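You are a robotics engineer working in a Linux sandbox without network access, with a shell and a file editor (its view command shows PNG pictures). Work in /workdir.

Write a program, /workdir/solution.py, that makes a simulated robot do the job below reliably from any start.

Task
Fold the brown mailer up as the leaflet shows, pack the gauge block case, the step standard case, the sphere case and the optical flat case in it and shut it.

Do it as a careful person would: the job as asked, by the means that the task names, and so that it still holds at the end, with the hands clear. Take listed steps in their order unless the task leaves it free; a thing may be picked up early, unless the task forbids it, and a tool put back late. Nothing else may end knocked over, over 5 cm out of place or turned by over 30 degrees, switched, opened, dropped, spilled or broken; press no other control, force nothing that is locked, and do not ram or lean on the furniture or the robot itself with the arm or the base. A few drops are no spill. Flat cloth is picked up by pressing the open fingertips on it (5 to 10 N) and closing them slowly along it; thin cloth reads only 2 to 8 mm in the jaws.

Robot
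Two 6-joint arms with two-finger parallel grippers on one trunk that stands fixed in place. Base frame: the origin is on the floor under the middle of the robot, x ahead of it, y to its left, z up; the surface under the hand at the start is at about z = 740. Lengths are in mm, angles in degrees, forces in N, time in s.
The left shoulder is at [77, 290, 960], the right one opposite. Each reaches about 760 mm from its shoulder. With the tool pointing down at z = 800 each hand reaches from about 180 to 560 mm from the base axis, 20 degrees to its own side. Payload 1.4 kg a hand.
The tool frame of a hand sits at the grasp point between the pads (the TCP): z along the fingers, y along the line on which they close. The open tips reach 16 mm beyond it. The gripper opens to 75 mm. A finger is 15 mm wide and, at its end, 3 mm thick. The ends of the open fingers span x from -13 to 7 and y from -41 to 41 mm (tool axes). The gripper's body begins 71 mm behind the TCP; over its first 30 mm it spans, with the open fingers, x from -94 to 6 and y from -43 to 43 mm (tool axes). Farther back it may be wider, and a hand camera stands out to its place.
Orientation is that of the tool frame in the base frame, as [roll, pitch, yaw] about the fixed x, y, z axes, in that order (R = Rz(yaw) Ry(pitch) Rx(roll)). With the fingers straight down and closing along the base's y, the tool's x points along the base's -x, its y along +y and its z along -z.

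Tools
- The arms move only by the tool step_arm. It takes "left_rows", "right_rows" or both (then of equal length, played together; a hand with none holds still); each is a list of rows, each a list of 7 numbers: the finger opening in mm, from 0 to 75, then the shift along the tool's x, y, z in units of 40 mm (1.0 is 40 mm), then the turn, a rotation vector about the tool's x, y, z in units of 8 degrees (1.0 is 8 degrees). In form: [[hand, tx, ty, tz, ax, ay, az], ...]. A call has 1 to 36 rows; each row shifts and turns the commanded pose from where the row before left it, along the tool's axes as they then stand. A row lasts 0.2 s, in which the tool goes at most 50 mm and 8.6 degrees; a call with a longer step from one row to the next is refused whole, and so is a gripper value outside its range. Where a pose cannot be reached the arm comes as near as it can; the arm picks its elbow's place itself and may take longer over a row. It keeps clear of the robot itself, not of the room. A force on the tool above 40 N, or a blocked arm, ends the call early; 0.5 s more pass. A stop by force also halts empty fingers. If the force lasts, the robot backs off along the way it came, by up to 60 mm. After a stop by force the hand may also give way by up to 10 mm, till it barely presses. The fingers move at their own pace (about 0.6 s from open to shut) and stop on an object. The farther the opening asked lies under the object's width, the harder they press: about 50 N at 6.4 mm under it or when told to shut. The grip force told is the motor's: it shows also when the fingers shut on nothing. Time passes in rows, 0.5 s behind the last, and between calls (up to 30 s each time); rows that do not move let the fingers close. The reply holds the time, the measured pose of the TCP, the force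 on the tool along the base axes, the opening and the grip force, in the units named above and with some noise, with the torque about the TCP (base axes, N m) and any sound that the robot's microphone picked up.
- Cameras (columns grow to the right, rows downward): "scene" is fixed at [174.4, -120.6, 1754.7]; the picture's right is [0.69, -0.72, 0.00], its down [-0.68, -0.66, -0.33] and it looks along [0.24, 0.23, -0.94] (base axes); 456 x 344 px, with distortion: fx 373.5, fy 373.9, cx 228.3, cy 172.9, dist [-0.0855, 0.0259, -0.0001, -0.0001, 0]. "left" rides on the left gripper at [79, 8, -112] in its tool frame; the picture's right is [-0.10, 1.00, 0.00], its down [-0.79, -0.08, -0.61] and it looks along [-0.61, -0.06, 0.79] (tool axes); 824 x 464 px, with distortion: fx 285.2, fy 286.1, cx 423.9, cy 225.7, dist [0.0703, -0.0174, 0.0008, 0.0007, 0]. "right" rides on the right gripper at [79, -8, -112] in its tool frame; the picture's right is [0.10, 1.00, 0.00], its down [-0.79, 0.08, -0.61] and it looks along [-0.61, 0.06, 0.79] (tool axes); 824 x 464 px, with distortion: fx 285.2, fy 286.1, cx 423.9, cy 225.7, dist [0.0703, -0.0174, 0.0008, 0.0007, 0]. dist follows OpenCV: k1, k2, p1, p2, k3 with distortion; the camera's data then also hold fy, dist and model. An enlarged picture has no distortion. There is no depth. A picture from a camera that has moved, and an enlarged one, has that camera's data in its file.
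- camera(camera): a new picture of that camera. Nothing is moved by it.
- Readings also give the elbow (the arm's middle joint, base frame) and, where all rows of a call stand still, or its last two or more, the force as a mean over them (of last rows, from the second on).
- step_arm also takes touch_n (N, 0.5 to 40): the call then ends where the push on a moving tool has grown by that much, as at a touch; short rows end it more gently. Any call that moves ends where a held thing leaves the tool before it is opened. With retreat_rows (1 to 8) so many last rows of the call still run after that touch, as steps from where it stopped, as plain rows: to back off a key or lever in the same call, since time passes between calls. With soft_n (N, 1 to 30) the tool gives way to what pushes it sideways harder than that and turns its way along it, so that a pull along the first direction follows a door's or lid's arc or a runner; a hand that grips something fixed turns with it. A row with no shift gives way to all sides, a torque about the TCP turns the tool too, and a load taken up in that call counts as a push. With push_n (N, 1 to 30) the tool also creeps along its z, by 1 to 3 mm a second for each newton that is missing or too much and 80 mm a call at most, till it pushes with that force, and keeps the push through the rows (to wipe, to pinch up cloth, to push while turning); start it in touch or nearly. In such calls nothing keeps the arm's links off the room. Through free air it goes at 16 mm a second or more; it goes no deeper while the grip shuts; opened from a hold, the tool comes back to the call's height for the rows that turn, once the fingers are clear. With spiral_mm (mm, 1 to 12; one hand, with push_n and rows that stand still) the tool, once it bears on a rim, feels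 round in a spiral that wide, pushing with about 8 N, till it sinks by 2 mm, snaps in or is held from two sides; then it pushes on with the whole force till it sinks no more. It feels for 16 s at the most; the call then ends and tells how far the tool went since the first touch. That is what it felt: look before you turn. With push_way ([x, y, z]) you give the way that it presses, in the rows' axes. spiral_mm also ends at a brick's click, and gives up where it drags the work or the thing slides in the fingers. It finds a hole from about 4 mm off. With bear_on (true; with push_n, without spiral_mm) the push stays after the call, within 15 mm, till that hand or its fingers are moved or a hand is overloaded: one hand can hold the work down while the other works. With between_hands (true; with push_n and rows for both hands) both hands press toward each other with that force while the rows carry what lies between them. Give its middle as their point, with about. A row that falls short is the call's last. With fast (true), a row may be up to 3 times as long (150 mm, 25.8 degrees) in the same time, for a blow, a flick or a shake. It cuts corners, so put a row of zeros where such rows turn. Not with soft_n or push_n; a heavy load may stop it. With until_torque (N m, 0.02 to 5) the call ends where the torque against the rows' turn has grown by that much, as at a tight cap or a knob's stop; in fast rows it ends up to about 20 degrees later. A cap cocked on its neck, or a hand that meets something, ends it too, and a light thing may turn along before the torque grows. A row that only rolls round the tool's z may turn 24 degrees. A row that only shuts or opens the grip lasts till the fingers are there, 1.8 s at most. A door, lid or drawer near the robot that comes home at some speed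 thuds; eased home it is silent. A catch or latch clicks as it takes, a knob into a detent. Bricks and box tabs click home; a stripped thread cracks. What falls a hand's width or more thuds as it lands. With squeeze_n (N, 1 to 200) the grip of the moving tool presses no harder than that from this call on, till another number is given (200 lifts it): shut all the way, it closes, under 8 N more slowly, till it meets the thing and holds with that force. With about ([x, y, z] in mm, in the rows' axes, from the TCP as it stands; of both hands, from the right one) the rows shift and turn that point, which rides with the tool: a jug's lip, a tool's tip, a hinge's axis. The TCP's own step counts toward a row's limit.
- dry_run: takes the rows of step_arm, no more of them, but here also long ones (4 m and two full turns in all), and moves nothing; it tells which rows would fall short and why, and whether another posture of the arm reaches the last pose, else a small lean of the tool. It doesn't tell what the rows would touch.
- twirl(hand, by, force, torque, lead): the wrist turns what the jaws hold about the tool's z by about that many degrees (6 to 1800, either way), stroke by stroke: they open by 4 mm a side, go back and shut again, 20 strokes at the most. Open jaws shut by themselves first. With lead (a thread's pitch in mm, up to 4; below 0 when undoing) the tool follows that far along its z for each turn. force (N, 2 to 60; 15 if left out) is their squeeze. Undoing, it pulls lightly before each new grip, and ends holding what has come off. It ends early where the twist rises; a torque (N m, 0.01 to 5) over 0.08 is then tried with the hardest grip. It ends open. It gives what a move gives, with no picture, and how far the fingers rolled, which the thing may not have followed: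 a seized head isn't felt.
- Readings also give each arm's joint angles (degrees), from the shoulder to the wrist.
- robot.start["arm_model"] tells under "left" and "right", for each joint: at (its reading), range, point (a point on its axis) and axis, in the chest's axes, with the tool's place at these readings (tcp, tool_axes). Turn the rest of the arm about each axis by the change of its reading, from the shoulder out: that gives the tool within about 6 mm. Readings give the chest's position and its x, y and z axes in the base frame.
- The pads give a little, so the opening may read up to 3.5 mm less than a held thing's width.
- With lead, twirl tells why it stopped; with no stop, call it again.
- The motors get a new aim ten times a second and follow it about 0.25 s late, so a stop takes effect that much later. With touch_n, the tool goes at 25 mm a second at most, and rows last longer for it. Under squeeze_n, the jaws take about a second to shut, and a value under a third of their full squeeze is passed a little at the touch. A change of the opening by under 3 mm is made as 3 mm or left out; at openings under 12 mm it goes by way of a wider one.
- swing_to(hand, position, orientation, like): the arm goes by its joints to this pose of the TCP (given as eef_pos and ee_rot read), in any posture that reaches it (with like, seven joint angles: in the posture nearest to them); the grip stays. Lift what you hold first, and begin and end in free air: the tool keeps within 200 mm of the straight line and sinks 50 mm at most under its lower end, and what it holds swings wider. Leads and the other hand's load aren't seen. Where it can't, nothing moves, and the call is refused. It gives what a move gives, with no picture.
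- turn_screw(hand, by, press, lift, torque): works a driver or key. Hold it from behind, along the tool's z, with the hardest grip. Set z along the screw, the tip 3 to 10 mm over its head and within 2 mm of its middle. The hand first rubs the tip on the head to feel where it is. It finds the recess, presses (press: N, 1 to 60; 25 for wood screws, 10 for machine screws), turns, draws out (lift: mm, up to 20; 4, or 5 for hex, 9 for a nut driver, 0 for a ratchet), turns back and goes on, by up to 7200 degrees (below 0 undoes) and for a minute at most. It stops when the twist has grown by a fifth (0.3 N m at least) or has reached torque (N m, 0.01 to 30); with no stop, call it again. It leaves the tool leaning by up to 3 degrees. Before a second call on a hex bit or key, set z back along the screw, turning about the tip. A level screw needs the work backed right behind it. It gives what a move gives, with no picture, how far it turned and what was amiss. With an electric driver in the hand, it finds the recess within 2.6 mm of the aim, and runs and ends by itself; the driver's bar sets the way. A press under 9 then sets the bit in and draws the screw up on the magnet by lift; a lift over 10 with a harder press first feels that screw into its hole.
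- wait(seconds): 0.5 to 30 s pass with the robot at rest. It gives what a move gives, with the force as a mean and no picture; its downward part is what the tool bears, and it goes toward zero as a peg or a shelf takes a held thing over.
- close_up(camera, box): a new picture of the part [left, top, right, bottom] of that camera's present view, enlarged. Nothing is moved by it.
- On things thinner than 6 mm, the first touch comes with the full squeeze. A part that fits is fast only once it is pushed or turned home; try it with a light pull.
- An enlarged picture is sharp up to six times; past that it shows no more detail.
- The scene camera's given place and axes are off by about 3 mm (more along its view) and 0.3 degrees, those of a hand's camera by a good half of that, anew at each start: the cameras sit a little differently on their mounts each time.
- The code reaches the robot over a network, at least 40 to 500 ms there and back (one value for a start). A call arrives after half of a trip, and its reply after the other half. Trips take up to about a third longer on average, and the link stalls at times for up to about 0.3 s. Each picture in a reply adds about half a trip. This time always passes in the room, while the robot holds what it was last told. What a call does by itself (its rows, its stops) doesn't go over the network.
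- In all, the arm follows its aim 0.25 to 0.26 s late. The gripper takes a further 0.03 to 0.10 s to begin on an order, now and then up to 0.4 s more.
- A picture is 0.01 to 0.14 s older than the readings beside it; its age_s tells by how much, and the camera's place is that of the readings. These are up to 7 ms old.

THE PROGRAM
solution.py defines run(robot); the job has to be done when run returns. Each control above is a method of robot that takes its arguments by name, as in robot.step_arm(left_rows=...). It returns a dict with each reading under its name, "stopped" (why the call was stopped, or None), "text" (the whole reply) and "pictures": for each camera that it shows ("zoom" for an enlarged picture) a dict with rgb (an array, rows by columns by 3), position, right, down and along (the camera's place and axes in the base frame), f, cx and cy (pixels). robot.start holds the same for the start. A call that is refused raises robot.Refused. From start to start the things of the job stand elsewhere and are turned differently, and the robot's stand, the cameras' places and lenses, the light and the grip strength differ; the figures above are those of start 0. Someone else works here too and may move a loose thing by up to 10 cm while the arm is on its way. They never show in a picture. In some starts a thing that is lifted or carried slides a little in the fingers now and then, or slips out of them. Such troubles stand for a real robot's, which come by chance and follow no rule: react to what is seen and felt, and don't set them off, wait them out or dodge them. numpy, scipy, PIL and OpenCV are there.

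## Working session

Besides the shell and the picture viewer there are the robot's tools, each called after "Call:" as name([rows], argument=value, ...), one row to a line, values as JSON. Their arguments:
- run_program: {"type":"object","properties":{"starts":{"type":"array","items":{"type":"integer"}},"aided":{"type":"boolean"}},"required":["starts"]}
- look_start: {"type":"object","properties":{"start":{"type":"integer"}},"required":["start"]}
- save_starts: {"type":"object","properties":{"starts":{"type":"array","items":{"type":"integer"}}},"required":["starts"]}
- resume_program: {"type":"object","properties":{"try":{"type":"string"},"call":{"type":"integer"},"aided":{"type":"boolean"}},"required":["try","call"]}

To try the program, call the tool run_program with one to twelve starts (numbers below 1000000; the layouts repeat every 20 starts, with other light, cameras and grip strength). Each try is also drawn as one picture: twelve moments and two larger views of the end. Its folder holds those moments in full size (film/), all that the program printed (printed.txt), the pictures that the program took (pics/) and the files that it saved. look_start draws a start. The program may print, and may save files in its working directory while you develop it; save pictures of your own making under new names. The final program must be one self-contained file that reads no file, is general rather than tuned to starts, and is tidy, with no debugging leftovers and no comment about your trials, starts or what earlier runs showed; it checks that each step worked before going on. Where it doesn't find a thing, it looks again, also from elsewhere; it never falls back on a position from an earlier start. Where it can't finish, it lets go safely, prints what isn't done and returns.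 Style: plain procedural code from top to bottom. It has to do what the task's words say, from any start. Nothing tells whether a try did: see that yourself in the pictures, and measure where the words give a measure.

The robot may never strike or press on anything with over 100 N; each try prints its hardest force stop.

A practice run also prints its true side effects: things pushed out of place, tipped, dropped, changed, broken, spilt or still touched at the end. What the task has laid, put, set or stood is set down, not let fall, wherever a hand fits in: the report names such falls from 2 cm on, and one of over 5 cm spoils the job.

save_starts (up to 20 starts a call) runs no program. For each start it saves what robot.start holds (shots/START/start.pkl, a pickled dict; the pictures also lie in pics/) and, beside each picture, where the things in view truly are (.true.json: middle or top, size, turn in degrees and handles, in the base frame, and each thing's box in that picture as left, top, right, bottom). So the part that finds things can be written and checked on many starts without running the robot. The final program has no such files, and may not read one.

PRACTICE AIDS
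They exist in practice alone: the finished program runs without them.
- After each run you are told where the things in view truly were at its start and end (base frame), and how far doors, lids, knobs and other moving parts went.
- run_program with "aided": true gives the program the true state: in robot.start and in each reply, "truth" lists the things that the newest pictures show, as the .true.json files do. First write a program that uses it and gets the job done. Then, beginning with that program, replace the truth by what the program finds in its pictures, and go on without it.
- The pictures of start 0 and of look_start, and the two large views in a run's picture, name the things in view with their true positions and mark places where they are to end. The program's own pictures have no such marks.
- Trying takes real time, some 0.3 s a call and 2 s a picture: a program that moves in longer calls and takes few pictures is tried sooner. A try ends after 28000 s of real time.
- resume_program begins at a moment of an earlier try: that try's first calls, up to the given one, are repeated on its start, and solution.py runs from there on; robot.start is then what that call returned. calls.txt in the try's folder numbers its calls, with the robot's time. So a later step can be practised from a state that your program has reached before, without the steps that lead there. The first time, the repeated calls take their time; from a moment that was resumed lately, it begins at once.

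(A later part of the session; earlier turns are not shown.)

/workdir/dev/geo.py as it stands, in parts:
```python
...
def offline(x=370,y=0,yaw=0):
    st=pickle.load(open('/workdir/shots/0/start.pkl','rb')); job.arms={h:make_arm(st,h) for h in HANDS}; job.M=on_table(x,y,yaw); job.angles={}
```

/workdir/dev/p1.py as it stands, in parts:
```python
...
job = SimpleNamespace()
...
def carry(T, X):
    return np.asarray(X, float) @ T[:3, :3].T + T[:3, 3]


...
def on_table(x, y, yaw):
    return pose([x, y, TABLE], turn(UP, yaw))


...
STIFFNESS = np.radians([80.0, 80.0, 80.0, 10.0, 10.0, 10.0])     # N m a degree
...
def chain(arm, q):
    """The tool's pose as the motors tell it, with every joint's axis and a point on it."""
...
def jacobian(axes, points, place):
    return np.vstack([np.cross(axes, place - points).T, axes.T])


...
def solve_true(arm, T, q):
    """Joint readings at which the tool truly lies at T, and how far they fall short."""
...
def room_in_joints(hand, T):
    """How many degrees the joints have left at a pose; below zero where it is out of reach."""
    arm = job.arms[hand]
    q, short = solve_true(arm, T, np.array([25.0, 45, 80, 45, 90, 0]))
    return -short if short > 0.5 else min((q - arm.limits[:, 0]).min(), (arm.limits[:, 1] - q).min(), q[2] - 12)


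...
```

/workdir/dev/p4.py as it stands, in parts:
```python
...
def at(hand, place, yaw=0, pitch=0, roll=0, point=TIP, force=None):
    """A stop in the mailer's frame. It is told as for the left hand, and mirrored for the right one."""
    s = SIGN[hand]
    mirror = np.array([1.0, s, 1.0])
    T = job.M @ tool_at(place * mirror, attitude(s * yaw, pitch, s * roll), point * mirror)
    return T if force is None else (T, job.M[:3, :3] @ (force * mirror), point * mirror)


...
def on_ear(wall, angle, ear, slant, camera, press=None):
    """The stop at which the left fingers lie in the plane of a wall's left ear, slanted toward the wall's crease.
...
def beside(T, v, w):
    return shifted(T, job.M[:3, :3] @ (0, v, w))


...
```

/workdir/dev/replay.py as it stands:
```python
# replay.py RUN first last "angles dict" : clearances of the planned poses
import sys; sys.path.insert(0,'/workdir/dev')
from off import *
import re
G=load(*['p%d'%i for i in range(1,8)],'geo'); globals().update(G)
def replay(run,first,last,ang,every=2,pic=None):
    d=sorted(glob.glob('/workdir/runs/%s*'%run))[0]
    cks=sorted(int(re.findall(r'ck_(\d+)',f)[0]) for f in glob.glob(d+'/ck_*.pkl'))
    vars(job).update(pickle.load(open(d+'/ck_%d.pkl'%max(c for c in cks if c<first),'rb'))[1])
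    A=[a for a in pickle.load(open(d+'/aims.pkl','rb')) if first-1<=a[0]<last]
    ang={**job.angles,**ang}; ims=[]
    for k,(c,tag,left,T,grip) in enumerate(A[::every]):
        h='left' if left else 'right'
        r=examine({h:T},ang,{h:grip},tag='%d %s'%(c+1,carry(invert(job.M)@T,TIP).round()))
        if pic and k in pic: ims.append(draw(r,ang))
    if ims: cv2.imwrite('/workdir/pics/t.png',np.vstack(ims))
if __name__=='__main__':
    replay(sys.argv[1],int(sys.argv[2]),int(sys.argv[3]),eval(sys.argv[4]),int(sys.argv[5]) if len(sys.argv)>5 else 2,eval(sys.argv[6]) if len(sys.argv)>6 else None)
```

```bash
cd /workdir; sed -n '/===== 3/,/===== 6/p' runs/066_start9/log.txt | cut -c1-170 | head -150; ls runs/066_start9 runs/066_start9/film
```

```text
===== 3 the back wall call 247
#248 hold r(79,-65,18) e(2,1,2) F(-0,-1,-1) o0.0 
#250 hold r(76,-69,2) e(-1,1,-1) F(0,-1,-3) o0.0 
#251 hold r(75,-70,2) e(-2,-0,-1) F(-0,-0,-19) o0.0 
#252 pry l(72,106,50) e(0,0,-1) F(-1,0,-0) o74.9 
#253 GLANCE (2.0,-2.4,-0.1) True
#254 pry l(73,103,17) e(1,-0,0) F(0,-0,-0) o74.9 
#255 pry l(77,141,-1) e(0,1,-1) F(-2,1,-5) o74.9 
#256 pry l(77,114,40) e(0,1,-0) F(-1,-4,-3) o74.9 Lbaear=53
#258 start_wall l(78,152,60) e(1,2,0) F(2,-1,0) o74.9 Lbaear=28
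#259 grip_ear l(80,175,4) e(1,0,1) F(2,-0,-0) o35.7 
#262 grip_ear l(79,131,-2) e(-0,1,-1) F(1,-0,1) o35.7 Lbaear=31
#263 grip_ear grip l 2.3 Lbaear=52
#264 lift r(75,-66,102) e(0,1,-1) F(1,0,0) o0.0 
#265 start_wall r(-40,-204,129) e(1,1,1) F(0,-1,-1) o0.0 
#266 start_wall l(50,81,-2) e(-0,1,-2) F(-0,-3,-6) o2.3 back=53 M(356,-27,1,5)
#268 start_wall l(51,80,-0) e(1,0,-0) F(0,-0,-3) o2.3 back=30 Lbaear=42
#269 let_go_ear l(50,79,1) e(-0,-1,1) F(0,-1,-1) o2.3 M(355,-30,2,4)
#270 let_go_ear grip l 30.0 back=26 Lbaear=29
#271 let_go_ear l(-48,215,93) e(2,0,-0) F(-0,1,0) o30.0 
#272 survey l(-43,220,174) e(-1,-1,-0) F(0,-0,-0) o0.0 r(-48,-212,204) e(0,1,-1) F(2,-0,1) o0.0 
#274 FIT (354.0,-24.6,4.5) true(355,-30,4) dis 0.002 back=25~0 Lbaear=28~1[29] 0.5s
#275 swing_wall l(-50,214,93) e(-0,-1,-0) F(-1,2,0) o0.0 r(-40,-204,130) e(1,0,1) F(0,0,-1) o0.0 
#276 grip_ear l(43,138,18) e(-2,-1,-0) F(3,-0,-0) o36.1 
#278 grip_ear l(48,95,10) e(2,1,-1) F(3,-0,-0) o36.1 
#279 grip_ear grip l 1.9 Lbaear=35
#280 swing_wall l(52,82,-2) e(2,2,-2) F(-2,-0,-10) o2.3 back=138 M(351,-31,2,4 t1) Lbaear=-9
#282 swing_wall l(51,82,-3) e(1,2,-3) F(-0,-1,-6) o1.9 back=92 Lbaear=0
#283 let_go_ear l(51,81,-1) e(1,1,-1) F(-0,1,1) o1.9 back=90 M(349,-33,4,3 t2)
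#284 let_go_ear grip l 30.0 back=81 M(349,-33,2,3)
#285 let_go_ear l(-42,201,84) e(3,0,1) F(0,-1,0) o30.0 
#286 survey l(-27,218,161) e(1,0,1) F(1,-1,2) o0.0 r(-51,-212,204) e(0,0,-1) F(1,1,0) o0.0 
#288 FIT (349.6,-27.2,3.0) true(349,-33,3) dis 0.001 back=81~0 Lbaear=2~1[1] 0.5s
===== 4 the front wall call 288
#289 hold l(-3,175,-31) e(1,-0,-0) F(-0,0,-2) o70.3 
#290 hold l(-1,180,1) e(-1,-0,-2) F(1,-1,-0) o70.3 
#291 hold l(-0,180,1) e(-0,0,-2) F(1,1,-8) o70.3 
#292 drag l(62,160,2) e(-6,3,-1) F(3,-0,-11) o69.9 back=74 M(387,-41,2,-2)
#293 lift l(12,176,102) e(2,1,-1) F(1,0,1) o70.3 
#294 survey l(-1,219,205) e(1,0,0) F(1,0,0) o0.0 r(-66,-209,204) e(1,-1,-0) F(0,-0,1) o0.0 
#296 FIT (387.6,-35.8,-2.2) true(388,-41,-2) dis 0.002 back=73~0 Lbaear=0~0[1] 0.3s
#297 hold l(1,177,14) e(1,-1,-0) F(0,0,-2) o70.3 
#298 hold l(0,178,1) e(0,-0,-2) F(0,-0,-2) o70.3 
#299 hold l(1,179,1) e(1,1,-2) F(1,1,-10) o69.9 
#300 drag l(7,171,1) e(-3,3,-2) F(1,0,-8) o70.3 M(393,-43,2,-1)
#301 lift l(2,176,103) e(1,0,-0) F(-1,-0,1) o70.3 
#302 survey l(1,220,205) e(1,1,-0) F(0,-0,1) o0.0 r(-69,-209,205) e(0,-1,0) F(2,-0,0) o0.0 
#304 FIT (392.4,-37.2,-0.9) true(393,-43,-1) dis 0.002 back=73~0 Lbaear=0~0[1] 0.4s
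#305 hold l(1,177,15) e(1,-1,1) F(0,-0,-2) o70.3 
#306 hold l(0,179,1) e(0,1,-2) F(2,1,-2) o70.3 
#307 hold l(0,179,2) e(0,1,-1) F(-0,0,-9) o70.3 
#308 drag l(8,171,1) e(-1,2,-2) F(2,-1,-10) o70.3 M(403,-45,2,1)
#309 lift l(3,176,102) e(2,-0,-1) F(-0,-0,0) o70.3 
#310 survey l(1,219,204) e(0,-0,-1) F(1,-0,-0) o0.0 r(-68,-209,205) e(1,-1,0) F(-0,-0,1) o0.0 
#312 FIT (402.6,-40.0,1.1) true(403,-45,1) dis 0.001 back=73~0 Lbaear=0~0[1] 0.5s
#313 hold l(1,177,14) e(1,-1,0) F(0,-0,-0) o70.3 
#314 hold l(1,179,1) e(1,1,-2) F(1,-1,-3) o70.3 
#315 hold l(0,178,1) e(0,0,-2) F(-1,0,-9) o70.3 
#316 drag l(5,172,2) e(2,-0,-1) F(-1,-0,-8) o70.3 M(409,-48,2,2)
#317 lift l(2,175,103) e(2,-2,-0) F(1,-0,2) o70.3 
#318 survey l(1,219,204) e(0,-0,-1) F(1,0,1) o0.0 r(-68,-209,205) e(1,-1,0) F(1,0,-0) o0.0 
#320 FIT (408.1,-42.1,2.4) true(409,-48,2) dis 0.001 back=73~0 Lbaear=0~0[1] 0.3s
#321 hold l(1,177,13) e(1,-1,-1) F(-0,-0,-0) o70.3 
#322 hold l(0,178,1) e(0,0,-2) F(3,-0,-3) o70.3 
#323 hold l(2,179,1) e(2,1,-2) F(0,1,-11) o70.3 
#324 drag l(4,175,2) e(2,-1,-1) F(-1,-0,-10) o70.3 M(411,-48,2,3)
#325 lift l(2,177,102) e(2,-1,-1) F(0,0,1) o70.3 
#326 survey l(1,219,204) e(1,0,-1) F(1,0,0) o0.0 r(-67,-210,205) e(1,-2,0) F(-0,0,-0) o0.0 
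#328 FIT (410.7,-42.5,3.2) true(411,-48,3) dis 0.001 back=72~0 Lbaear=0~0[1] 0.2s
#329 hold l(1,178,12) e(1,-0,-2) F(-0,-0,-0) o70.3 
#331 hold l(-1,179,1) e(-1,1,-2) F(-2,1,-1) o70.3 
#332 hold l(-0,180,1) e(-0,2,-2) F(1,-1,-10) o70.3 
#333 drag l(2,176,2) e(0,0,-1) F(-0,0,-10) o70.3 M(415,-49,2,4)
#334 lift l(0,177,103) e(0,-1,-0) F(-0,-1,0) o70.3 
#335 survey l(-0,221,205) e(-0,2,0) F(1,-0,0) o0.0 r(-67,-210,205) e(1,-2,0) F(0,-0,1) o0.0 
#337 FIT (415.1,-43.3,4.3) true(415,-49,4) dis 0.002 back=73~0 Lbaear=1~0[1] 0.3s
#338 hold r(-76,-70,14) e(1,0,0) F(0,-0,-1) o0.0 
#339 hold r(-79,-71,1) e(-2,-1,-2) F(-0,1,-3) o0.0 
#340 hold r(-79,-71,1) e(-2,-1,-2) F(0,-0,-19) o0.0 
#341 pry l(-82,105,53) e(0,0,1) F(0,-0,-1) o74.9 
#342 GLANCE (0.9,-1.9,0.0) True
#343 pry l(-81,103,18) e(1,0,2) F(1,0,-1) o74.9 
#346 pry l(-76,139,-2) e(1,-1,-2) F(0,-1,-3) o74.9 
#347 pry l(-76,113,40) e(1,-0,0) F(1,-4,-4) o74.9 Lfrear=56
#349 start_wall l(-74,149,61) e(3,-1,1) F(-2,1,-0) o74.9 Lfrear=29
#350 grip_ear l(-77,174,2) e(2,-1,-1) F(-1,-0,-0) o36.1 
#354 grip_ear l(-78,132,-1) e(1,2,-0) F(-0,-0,1) o36.1 Lfrear=32
#355 grip_ear grip l 1.9 Lfrear=52
#356 lift r(-77,-67,103) e(1,1,0) F(0,-0,1) o0.0 
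#357 start_wall r(-39,-204,128) e(3,1,-1) F(1,-0,0) o0.0 
NOTE 358 left hand out of reach, approached as far as the arm can : row 1 (row 1: the arm would meet the robot's body; short by 7.0 mm and 1.0 degrees)
#358 start_wall l(-78,102,22) e(0,0,0) F(0,0,-1) o1.9 
#360 start_wall l(-47,83,2) e(3,3,2) F(-1,-1,-5) o1.9 front=29 Lfrear=42
#361 let_go_ear l(-49,82,2) e(1,2,2) F(-0,-1,-1) o1.9 
#362 let_go_ear grip l 30.0 front=17 Lfrear=30
#363 let_go_ear l(-42,183,94) e(-6,7,-3) F(-1,-0,0) o30.0 
#364 survey l(-8,213,163) e(-7,5,-4) F(3,-1,2) o0.0 r(-50,-213,205) e(2,-0,0) F(1,0,1) o0.0 
#367 FIT (414.7,-42.6,3.9) true(415,-49,4) dis 0.001 front=17~0 Lfrear=31~1[30] back=73~0 Lbaear=0~0[1] 0.4s
#368 hold r(2,-179,14) e(2,-1,-0) F(2,-0,-1) o70.3 
#369 hold r(-1,-178,1) e(-1,-0,-2) F(1,-1,-2) o70.3 
#370 hold r(-1,-178,1) e(-1,-0,-2) F(-0,0,-10) o70.3 
#371 drag r(29,-182,2) e(-9,-4,-1) F(2,0,-10) o69.9 M(422,-50,2,8)
#372 lift r(6,-179,103) e(0,-1,-0) F(0,1,1) o70.3 
#373 survey l(17,207,167) e(1,-0,-0) F(-1,1,-1) o0.0 r(-68,-208,205) e(1,-0,0) F(-1,0,-0) o0.0 
#375 FIT (422.4,-45.1,8.4) true(423,-50,8) dis 0.001 front=17~0 Lfrear=30~1 back=73~0 Lbaear=0~0[1] 0.2s
#376 swing_wall l(-36,176,97) e(-0,-0,0) F(-2,1,0) o0.0 r(-40,-205,128) e(1,-1,0) F(0,-0,1) o0.0 
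#377 grip_ear l(-84,121,3) e(-2,1,-3) F(0,1,-1) o36.1 
#381 grip_ear l(-83,77,-3) e(-0,2,-2) F(-0,-1,-0) o36.1 
#382 grip_ear grip l 2.3 Lfrear=35
#383 swing_wall l(-38,75,5) e(12,-5,5) F(2,-3,-9) o2.3 M(432,-54,1,10) front=137 Lfrear=-9 Rfrear=-2
#385 swing_wall l(-42,78,3) e(8,-2,3) F(-1,1,-6) o1.9 M(431,-52,3,10 t1) front=90 Lfrear=0
#386 let_go_ear l(-44,78,3) e(6,-2,3) F(-0,0,-2) o1.9 
#387 let_go_ear grip l 30.0 M(429,-52,2,10) front=82
#388 let_go_ear l(-37,204,80) e(0,1,-3) F(2,-1,1) o30.0 
#389 survey l(-10,226,158) e(-0,-0,-2) F(1,-1,2) o0.0 r(-65,-210,205) e(1,-1,1) F(1,1,1) o0.0 
#391 FIT (430.5,-45.8,9.9) true(429,-52,10) dis 0.002 front=83~0 Lfrear=1~0[1] back=73~0 Lbaear=2~0[1] 0.6s
===== 5 the ears call 391
#392 hold l(4,177,-33) e(-2,1,-2) F(-1,1,-1) o70.3 
#394 hold l(-0,179,1) e(-0,1,-2) F(1,-1,-2) o70.3 
#395 hold l(-0,179,1) e(-0,1,-2) F(1,-0,-10) o70.3 
#396 drag l(-0,229,1) e(1,-6,-2) F(-1,0,-3) o70.3 back=72 M(403,-24,1,3)
#397 lift l(-2,184,104) e(0,-2,1) F(-0,-0,1) o70.3 
#398 survey l(-34,217,204) e(1,0,-1) F(1,1,1) o0.0 r(-34,-218,205) e(1,-1,0) F(0,-0,1) o0.0 
#400 FIT (404.6,-17.5,3.6) true(403,-23,3) dis 0.001 front=81~0 Lfrear=1~0[1] back=72~0 Lbaear=2~1 0.3s
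#401 hold l(1,178,14) e(1,0,-0) F(-1,1,-1) o69.9 
#402 hold l(-1,179,1) e(-1,1,-2) F(-0,-0,-3) o69.9 
#403 hold l(-1,178,1) e(-1,0,-2) F(1,-1,-10) o69.9 
#404 drag l(-1,194,1) e(2,-6,-2) F(-0,2,-7) o69.9 M(396,-15,2,2)
#405 lift l(0,180,103) e(1,-1,-0) F(1,-0,1) o69.9 
#406 survey l(-34,216,204) e(1,0,-0) F(2,0,1) o0.0 r(-33,-218,205) e(1,-2,0) F(-1,-0,0) o0.0 
#408 FIT (398.3,-9.0,1.8) true(396,-15,2) dis 0.001 front=80~0 Lfrear=1~0[1] back=73~0 Lbaear=2~1 0.3s
#409 hold l(0,178,14) e(0,-0,0) F(-0,1,-0) o70.3 
#410 hold l(-2,179,1) e(-2,1,-2) F(0,0,-1) o70.3 
#411 hold l(-1,180,1) e(-1,2,-2) F(1,0,-10) o70.3 
#412 drag l(-2,186,1) e(1,-3,-2) F(-0,2,-6) o70.3 M(394,-11,2,1)
#413 lift l(0,179,104) e(1,-1,1) F(0,0,1) o70.3 
#414 survey l(-34,216,204) e(1,0,-0) F(1,0,1) o0.0 r(-34,-218,205) e(1,-1,0) F(-1,-1,-0) o0.0 
#416 FIT (395.7,-5.5,1.0) true(394,-11,1) dis 0.001 front=80~0 Lfrear=1~0[1] back=73~0 Lbaear=3~1 0.3s
#417 hold r(-14,-34,14) e(0,-1,0) F(-0,0,-0) o0.0 
#418 hold r(-14,-35,2) e(-0,-2,-1) F(-0,1,-2) o0.0 
#419 hold r(-14,-35,2) e(0,-2,-1) F(-1,-1,-12) o0.0 
#420 fold_ears l(-40,204,129) e(2,-0,1) F(0,-1,0) o0.0 
#421 fold_ear l(-86,129,29) e(2,1,1) F(-1,0,-1) o0.0 
#422 fold_ear l(-39,58,18) e(-2,1,-1) F(-1,-0,-1) o0.0 front=74 Lfrear=148
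#424 fold_ear l(-24,103,26) e(1,1,-1) F(-0,1,0) o0.0 Lfrear=88
#425 fold_ear l(-24,152,98) e(1,0,1) F(0,-1,1) o0.0 
#426 fold_ear l(88,125,33) e(2,0,1) F(-1,-0,-1) o0.0 
#427 fold_ear l(41,58,20) e(4,2,1) F(2,-2,-1) o0.0 back=70 Lbaear=147
#429 fold_ear l(26,103,28) e(1,1,1) F(0,0,2) o0.0 Lbaear=88
#430 fold_ear l(25,154,98) e(1,2,1) F(-0,1,2) o0.0 
runs/066_start9:
aims.pkl
calls.txt
ck_102.pkl
ck_110.pkl
ck_118.pkl
ck_126.pkl
ck_173.pkl
ck_247.pkl
ck_274.pkl
ck_288.pkl
ck_296.pkl
ck_304.pkl
ck_312.pkl
ck_320.pkl
ck_328.pkl
ck_337.pkl
ck_367.pkl
ck_375.pkl
ck_391.pkl
ck_400.pkl
ck_408.pkl
ck_416.pkl
ck_434.pkl
ck_44.pkl
ck_462.pkl
ck_78.pkl
ck_86.pkl
ck_94.pkl
film
film.png
log.txt
pics
printed.txt
solution.py
views.pkl

runs/066_start9/film:
00_0s.png
01_33s.png
02_58s.png
03_99s.png
04_143s.png
05_205s.png
06_258s.png
07_364s.png
08_508s.png
09_666s.png
10_745s.png
11_840s.png
```

```bash
cd /workdir; ls pics | head -60; cat dev/geo.py | head -120; cat dev/off.py
```

```text
blank.png
blank_raw.png
c0.png
c1.png
c10.png
c11.png
c12.png
c13.png
c14.png
c15.png
c16.png
c17.png
c18.png
c19.png
c2.png
c20.png
c21.png
c22.png
c23.png
c24.png
c25.png
c26.png
c27.png
c28.png
c29.png
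c3.png
c30.png
c31.png
c32.png
c33.png
c34.png
c35.png
c36.png
c37.png
c38.png
c39.png
c4.png
c40.png
c41.png
c42.png
c43.png
c44.png
c5.png
c6.png
c7.png
c8.png
c9.png
layouts.png
leaflet.png
scenes0.png
scenes1.png
t.png
t2.png

# ================= offline geometry (dev only)
from scipy.spatial import cKDTree; import pickle
def _poly_pts(poly,h):
    poly=np.array(poly,float); pts=[np.linspace(a,b,max(1,int(np.linalg.norm(b-a)/h*1.5)),endpoint=False) for a,b in zip(poly,np.roll(poly,-1,0))]
    lo,hi=poly.min(0),poly.max(0)
    g=[(x,y) for x in np.arange(lo[0],hi[0],h) for y in np.arange(lo[1],hi[1],h) if cv2.pointPolygonTest(poly.astype(np.float32),(x,y),False)>0]
    return np.vstack(pts+([np.array(g)] if g else []))
def _box(x,y,z,h=8):
    ax=[np.linspace(a,b,max(2,int((b-a)/h)+2)) for a,b in (x,y,z)]
    G=np.stack(np.meshgrid(*ax,indexing='ij'),-1); m=np.ones(G.shape[:3],bool); m[1:-1,1:-1,1:-1]=False
    return G[m]
def _cyl(a,b,r,h=10):
    a,b=np.array(a,float),np.array(b,float); d=unit(b-a); e=unit(np.cross(d,[.3,.5,.8])); f=np.cross(d,e)
    ph=np.linspace(0,2*np.pi,int(6.3*r/h)+2,endpoint=False); ring=np.outer(np.cos(ph),e)+np.outer(np.sin(ph),f)
    return np.vstack([p+r*ring for p in np.linspace(a,b,int(np.linalg.norm(b-a)/h)+2)]+[a+r/2*ring,b+r/2*ring])
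_F=_poly_pts([(6,16),(-6,16),(-22,-8),(-52,-35),(-90,-52),(-90,-62),(6,-62)],5)
_FT=np.interp(-_F[:,1],[-16,10,35,55],[2.7,8,18,27])
_BODY=np.vstack([_box((-94,7),(-48,48),(-85,-62)),_cyl((-44,0,-85),(-44,0,-135),30),_box((-20,95),(-12,12),(-135,-118)),_box((66,98),(-22,22),(-140,-105))])
def finger_pts(op): return np.vstack([np.c_[_F[:,0],s*(op/2+t),_F[:,1]] for s in (1,-1) for t in (0*_FT,_FT)])
def hand_pts(T,op): return carry(T,np.vstack([finger_pts(op),_BODY]))
def arm_pts(hand,q):
    T,ax,pt=chain(job.arms[hand],q); z=ax[5]*np.sign(ax[5]@T[:3,2]); w=pt[5]-z*35; out=unit(pt[4]-w)
    return np.vstack([_cyl(pt[5],pt[5]-z*62,31),_cyl(w,w+out*85,31),_cyl(pt[3]-ax[3]*36,pt[3]+ax[3]*36,33),_cyl(pt[3],w+out*60,28),_cyl(pt[3],pt[2]+(pt[3]-pt[2])*.1,36,16)])
PANEL_PTS={n:_poly_pts(PANELS[n][3],5) for n in NAMES}
def card_pts(ang,M=None):
    fr=panel_frames(ang); M=job.M if M is None else M
    return {n:carry(M@fr[n],np.c_[p,np.full(len(p),1.5)]) for n,p in PANEL_PTS.items()}
def gap(A,B): return cKDTree(A).query(B,distance_upper_bound=150)[0].min()
Q0=np.array([25.0,45,80,45,90,0])
def examine(poses,ang=None,ops={},quiet=False,tag=''):
    """poses: hand -> stop. prints joints, room, clearances."""
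    res={}; clouds={}; cmd={}
    for h,stop in poses.items():
        T,F,pt=stop if isinstance(stop,tuple) else (stop,np.zeros(3),np.zeros(3))
        a=job.arms[h]; q,short=solve_true(a,T,Q0); _,ax,P=chain(a,q)
        dq=jacobian(ax,P,carry(T,pt))[:3].T@F/1000/STIFFNESS; qc=q+dq
        room=-short if short>.5 else min(min((x-a.limits[:,0]).min(),(a.limits[:,1]-x).min(),x[2]-12) for x in (q,qc))
        H=hand_pts(T,ops.get(h,0)); A=arm_pts(h,q); clouds[h]=np.vstack([H,A]); Tc=chain(a,qc)[0]
        cmd[h]=(hand_pts(Tc,ops.get(h,0)),arm_pts(h,qc))
        far=np.linalg.norm(H-carry(T,(0,0,16)),axis=1)>ops.get(h,0)/2+14
        r=dict(q=q,room=room,off=apart(Tc,T),table=clouds[h][np.r_[far,np.ones(len(A),bool)]][:,2].min()-TABLE,minx=min(clouds[h][:len(H)+400,0].min(),cmd[h][0][:,0].min()))
        if ang is not None:
            tr=cKDTree(clouds[h]); tf=cKDTree(clouds[h][np.r_[far,np.ones(len(A),bool)]])
            r['card']={n:round(tf.query(p,distance_upper_bound=60)[0].min()-1.5) for n,p in card_pts(ang).items() if tf.query(p,distance_upper_bound=14)[0].min()<14}
        res[h]=r
    if len(poses)==2:
        res['hands']=gap(clouds['left'],clouds['right']); res['cmd']=min(gap(cmd['left'][1],np.vstack(cmd['right'])),gap(cmd['right'][1],np.vstack(cmd['left'])))
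    if not quiet:
        print(tag,*['%s q%s room %.0f off %.0f/%.0f tab %.0f x %.0f %s |'%(h[0],res[h]['q'].round().astype(int).tolist(),res[h]['room'],*res[h]['off'],res[h]['table'],res[h]['minx'],res[h].get('card','')) for h in poses],*['%s %.0f'%(k,min(res[k],999)) for k in ('hands','cmd') if k in res])
    res['clouds']=clouds
    return res
def draw(res,ang,size=420,scale=0.85):
    """three views in the mailer's frame: from the front, from the left, from above"""
    Mi=invert(job.M); ims=[]
    fr=panel_frames(ang)
    for ax in (((0,-1,0),(0,0,-1),(0,0,110)),((-1,0,0),(0,0,-1),(20,0,110)),((0,-1,0),(-1,0,0),(20,0,0))):
        im=np.full((size,size,3),255,np.uint8); A=np.array(ax[:2],float); P=lambda X:((X-ax[2])@A.T*scale+size/2)
        for h,c in (('left',(230,150,150)),('right',(150,200,150))):
            if h in res['clouds']:
                for p in P(carry(Mi,res['clouds'][h])).astype(int): cv2.circle(im,tuple(p.tolist()),1,c,-1)
        for n in NAMES:
            o=np.array(PANELS[n][3],float); cv2.polylines(im,[(P(carry(fr[n],np.c_[o,np.full(len(o),1.5)]))*8).astype(np.int32)],True,(0,60,140),1,cv2.LINE_AA,shift=3)
        ims.append(im)
    return np.hstack(ims)
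def offline(x=370,y=0,yaw=0):
    st=pickle.load(open('/workdir/shots/0/start.pkl','rb')); job.arms={h:make_arm(st,h) for h in HANDS}; job.M=on_table(x,y,yaw); job.angles={}
# offline loader: exec the parts, no robot
import pickle,sys,json,glob
def load(*parts):
    g={}
    exec(''.join(open('/workdir/dev/%s.py'%p).read() for p in parts),g); return g
```

View /workdir/runs/066_start9/film.png

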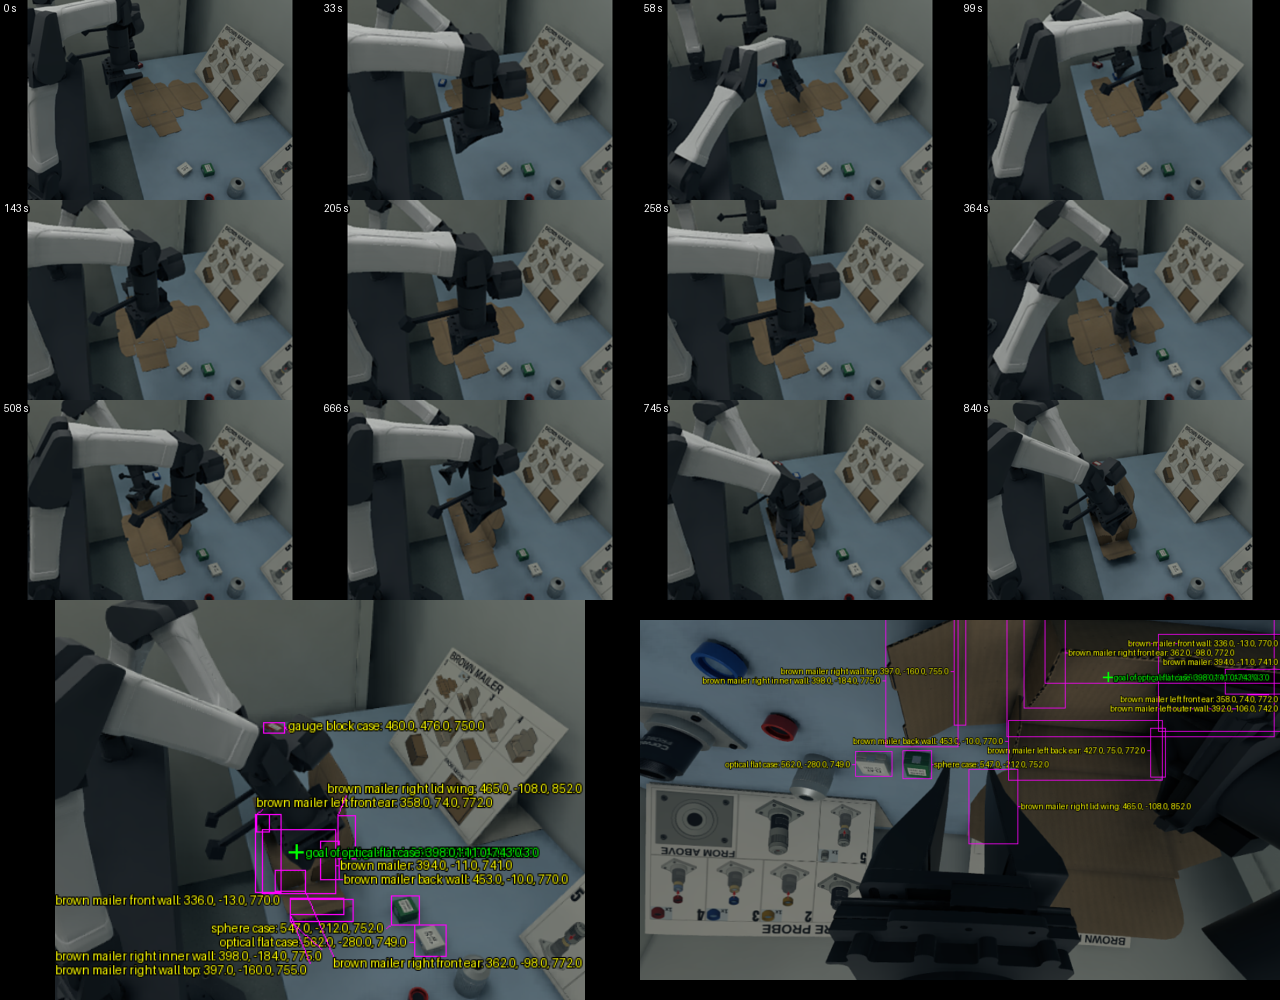

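```bash
cd /workdir; grep -h FIT runs/066_start{0,9,14}/log.txt | grep -E "Rbaear" | cut -c1-220; cat > dev/t2.py <<'E'
import sys; sys.path.insert(0,'/workdir/dev')
from replay import *
offline(390,0,0)
def cmd(stop):
    T,F,pt=stop if isinstance(stop,tuple) else (stop,np.zeros(3),np.zeros(3))
    a=job.arms['left']; q,short=solve_true(a,T,Q0); _,ax,P=chain(a,q)
    qc=q+jacobian(ax,P,carry(T,pt))[:3].T@F/1000/STIFFNESS; Tc=chain(a,qc)[0]
    return room_in_joints('left',T), min(carry(Tc,[(98,0,-121),(-44,0,-230)])[:,0])
def start(wall):
    low,swung=((0,1),54) if wall=='back' else ((30,-1),62)
    T=on_ear(wall,0,52,*low); return [beside(T,45,5),T]+[on_ear(wall,a,52,*low,5) for a in (0,30,swung)]+[at('left',(-77,140,0),0,0,-10,(0,37.5,16))]
def swing(wall):
    P=[]
    for rest in (20,32):
        T=on_ear(wall,rest,35,28,1); P+=[beside(T,38,0),T]
    P+=[on_ear(wall,a,np.interp(a,(25,90,150),(35,0,-14)),28,1,np.interp(a,(21,150),(5,8))) for a in (45,70,110,143)]
    return P+[beside(on_ear(wall,92,0,28,1),40,8)]
for f,grid in ((start,[(x,y,yaw) for x in (425,440,455) for y in (-10,-40) for yaw in (-8,-2,4,9)]),(swing,[(x,y,yaw) for x in (405,420,435) for y in (-25,-45) for yaw in (3,9,15)])):
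  for g in grid:
    job.M=on_table(*g); r=np.array([cmd(T) for T in f('front')]).round().astype(int); print(f.__name__,g,r[:,0],r[:,1].min())
E
python3 dev/t2.py; head -5 runs/066_start9/calls.txt; sed -n 475p runs/066_start9/calls.txt | cut -c1-300
```

```text
#366 FIT (400.4,-4.9,-1.5) true(404,-5,-1) dis 0.000 front=83~0 back=82~0 Rfrear=79~17[92] Rbaear=92~1[90] Lfrear=70~4[86] Lbaear=82~1[81] 0.6s
#462 FIT (395.8,-5.7,1.1) true(394,-11,1) dis 0.000 front=82~0 back=83~0 Rfrear=117~11[88] Rbaear=89~2[87] Lfrear=75~4[88] Lbaear=91~2[88] 1.0s
#521 FIT (394.3,-3.6,0.4) true(401,-10,0) dis 0.000 front=81~0 back=82~0 Rfrear=63~9[91] Rbaear=94~2[91] Lfrear=73~4[88] Lbaear=85~1[83] 0.5s
start (425, -10, -8) [30 30 30 56 13 52] 203
start (425, -10, -2) [23 25 25 56 24 56] 185
start (425, -10, 4) [17 21 21 49 34 58] 169
start (425, -10, 9) [13 19 19 44 42 61] 158
start (425, -40, -8) [31 32 32 57 14 51] 202
start (425, -40, -2) [24 27 27 58 25 54] 184
start (425, -40, 4) [19 24 24 51 36 57] 169
start (425, -40, 9) [16 23 23 47 45 59] 159
start (440, -10, -8) [34 34 34 56  8 50] 218
start (440, -10, -2) [27 28 28 58 20 54] 200
start (440, -10, 4) [20 24 24 53 31 56] 184
start (440, -10, 9) [16 22 22 48 39 59] 173
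start (440, -40, -8) [35 35 35 57  9 49] 217
start (440, -40, -2) [28 31 31 59 21 52] 199
start (440, -40, 4) [22 27 27 55 33 55] 184
start (440, -40, 9) [19 25 25 50 42 57] 173
start (455, -10, -8) [38 37 37 56  2 48] 233
start (455, -10, -2) [30 32 32 58 16 51] 214
start (455, -10, 4) [24 28 28 57 27 54] 199
start (455, -10, 9) [20 25 25 52 36 57] 188
start (455, -40, -8) [38 39 39 57  2 46] 232
start (455, -40, -2) [31 34 34 59 17 50] 214
start (455, -40, 4) [26 31 31 59 29 53] 199
start (455, -40, 9) [22 28 28 54 38 55] 188
swing (405, -25, 3) [ 2 10  2 11 21 29 27 23 27] 206
swing (405, -25, 9) [ 3  9 10 15 16 22 30 23 28] 176
swing (405, -25, 15) [ 2  9  7 14 13 17 31 25 19] 149
swing (405, -45, 3) [ 7 13  7 15 22 30 28 23 28] 206
swing (405, -45, 9) [ 5 12 12 18 18 23 32 24 27] 176
swing (405, -45, 15) [ 5 13  9 17 15 19 32 26 19] 149
swing (420, -25, 3) [ 1  9  1  9 21 33 27 23 27] 221
swing (420, -25, 9) [ 6 12 13 18 19 26 30 23 30] 191
swing (420, -25, 15) [ 4 12 10 16 16 20 35 25 22] 164
swing (420, -45, 3) [ 5 12  6 13 25 34 28 23 28] 221
swing (420, -45, 9) [ 8 14 15 21 21 27 31 24 31] 191
swing (420, -45, 15) [ 7 15 12 19 18 22 36 26 23] 164
swing (435, -25, 3) [-2  7 -2  8 19 32 26 23 27] 236
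swing (435, -25, 9) [ 9 14 12 19 22 29 29 23 30] 206
swing (435, -25, 15) [ 7 14 13 19 19 24 34 25 26] 179
swing (435, -45, 3) [ 4 10  4 12 24 34 27 23 28] 236
swing (435, -45, 9) [11 17 16 22 24 30 31 24 32] 206
swing (435, -45, 15) [10 17 15 22 21 25 36 26 26] 179
1 2.3 s step_arm
2 2.4 s camera
3 2.6 s camera
4 2.8 s camera
5 6.8 s step_arm
475 838.5 s step_arm
```

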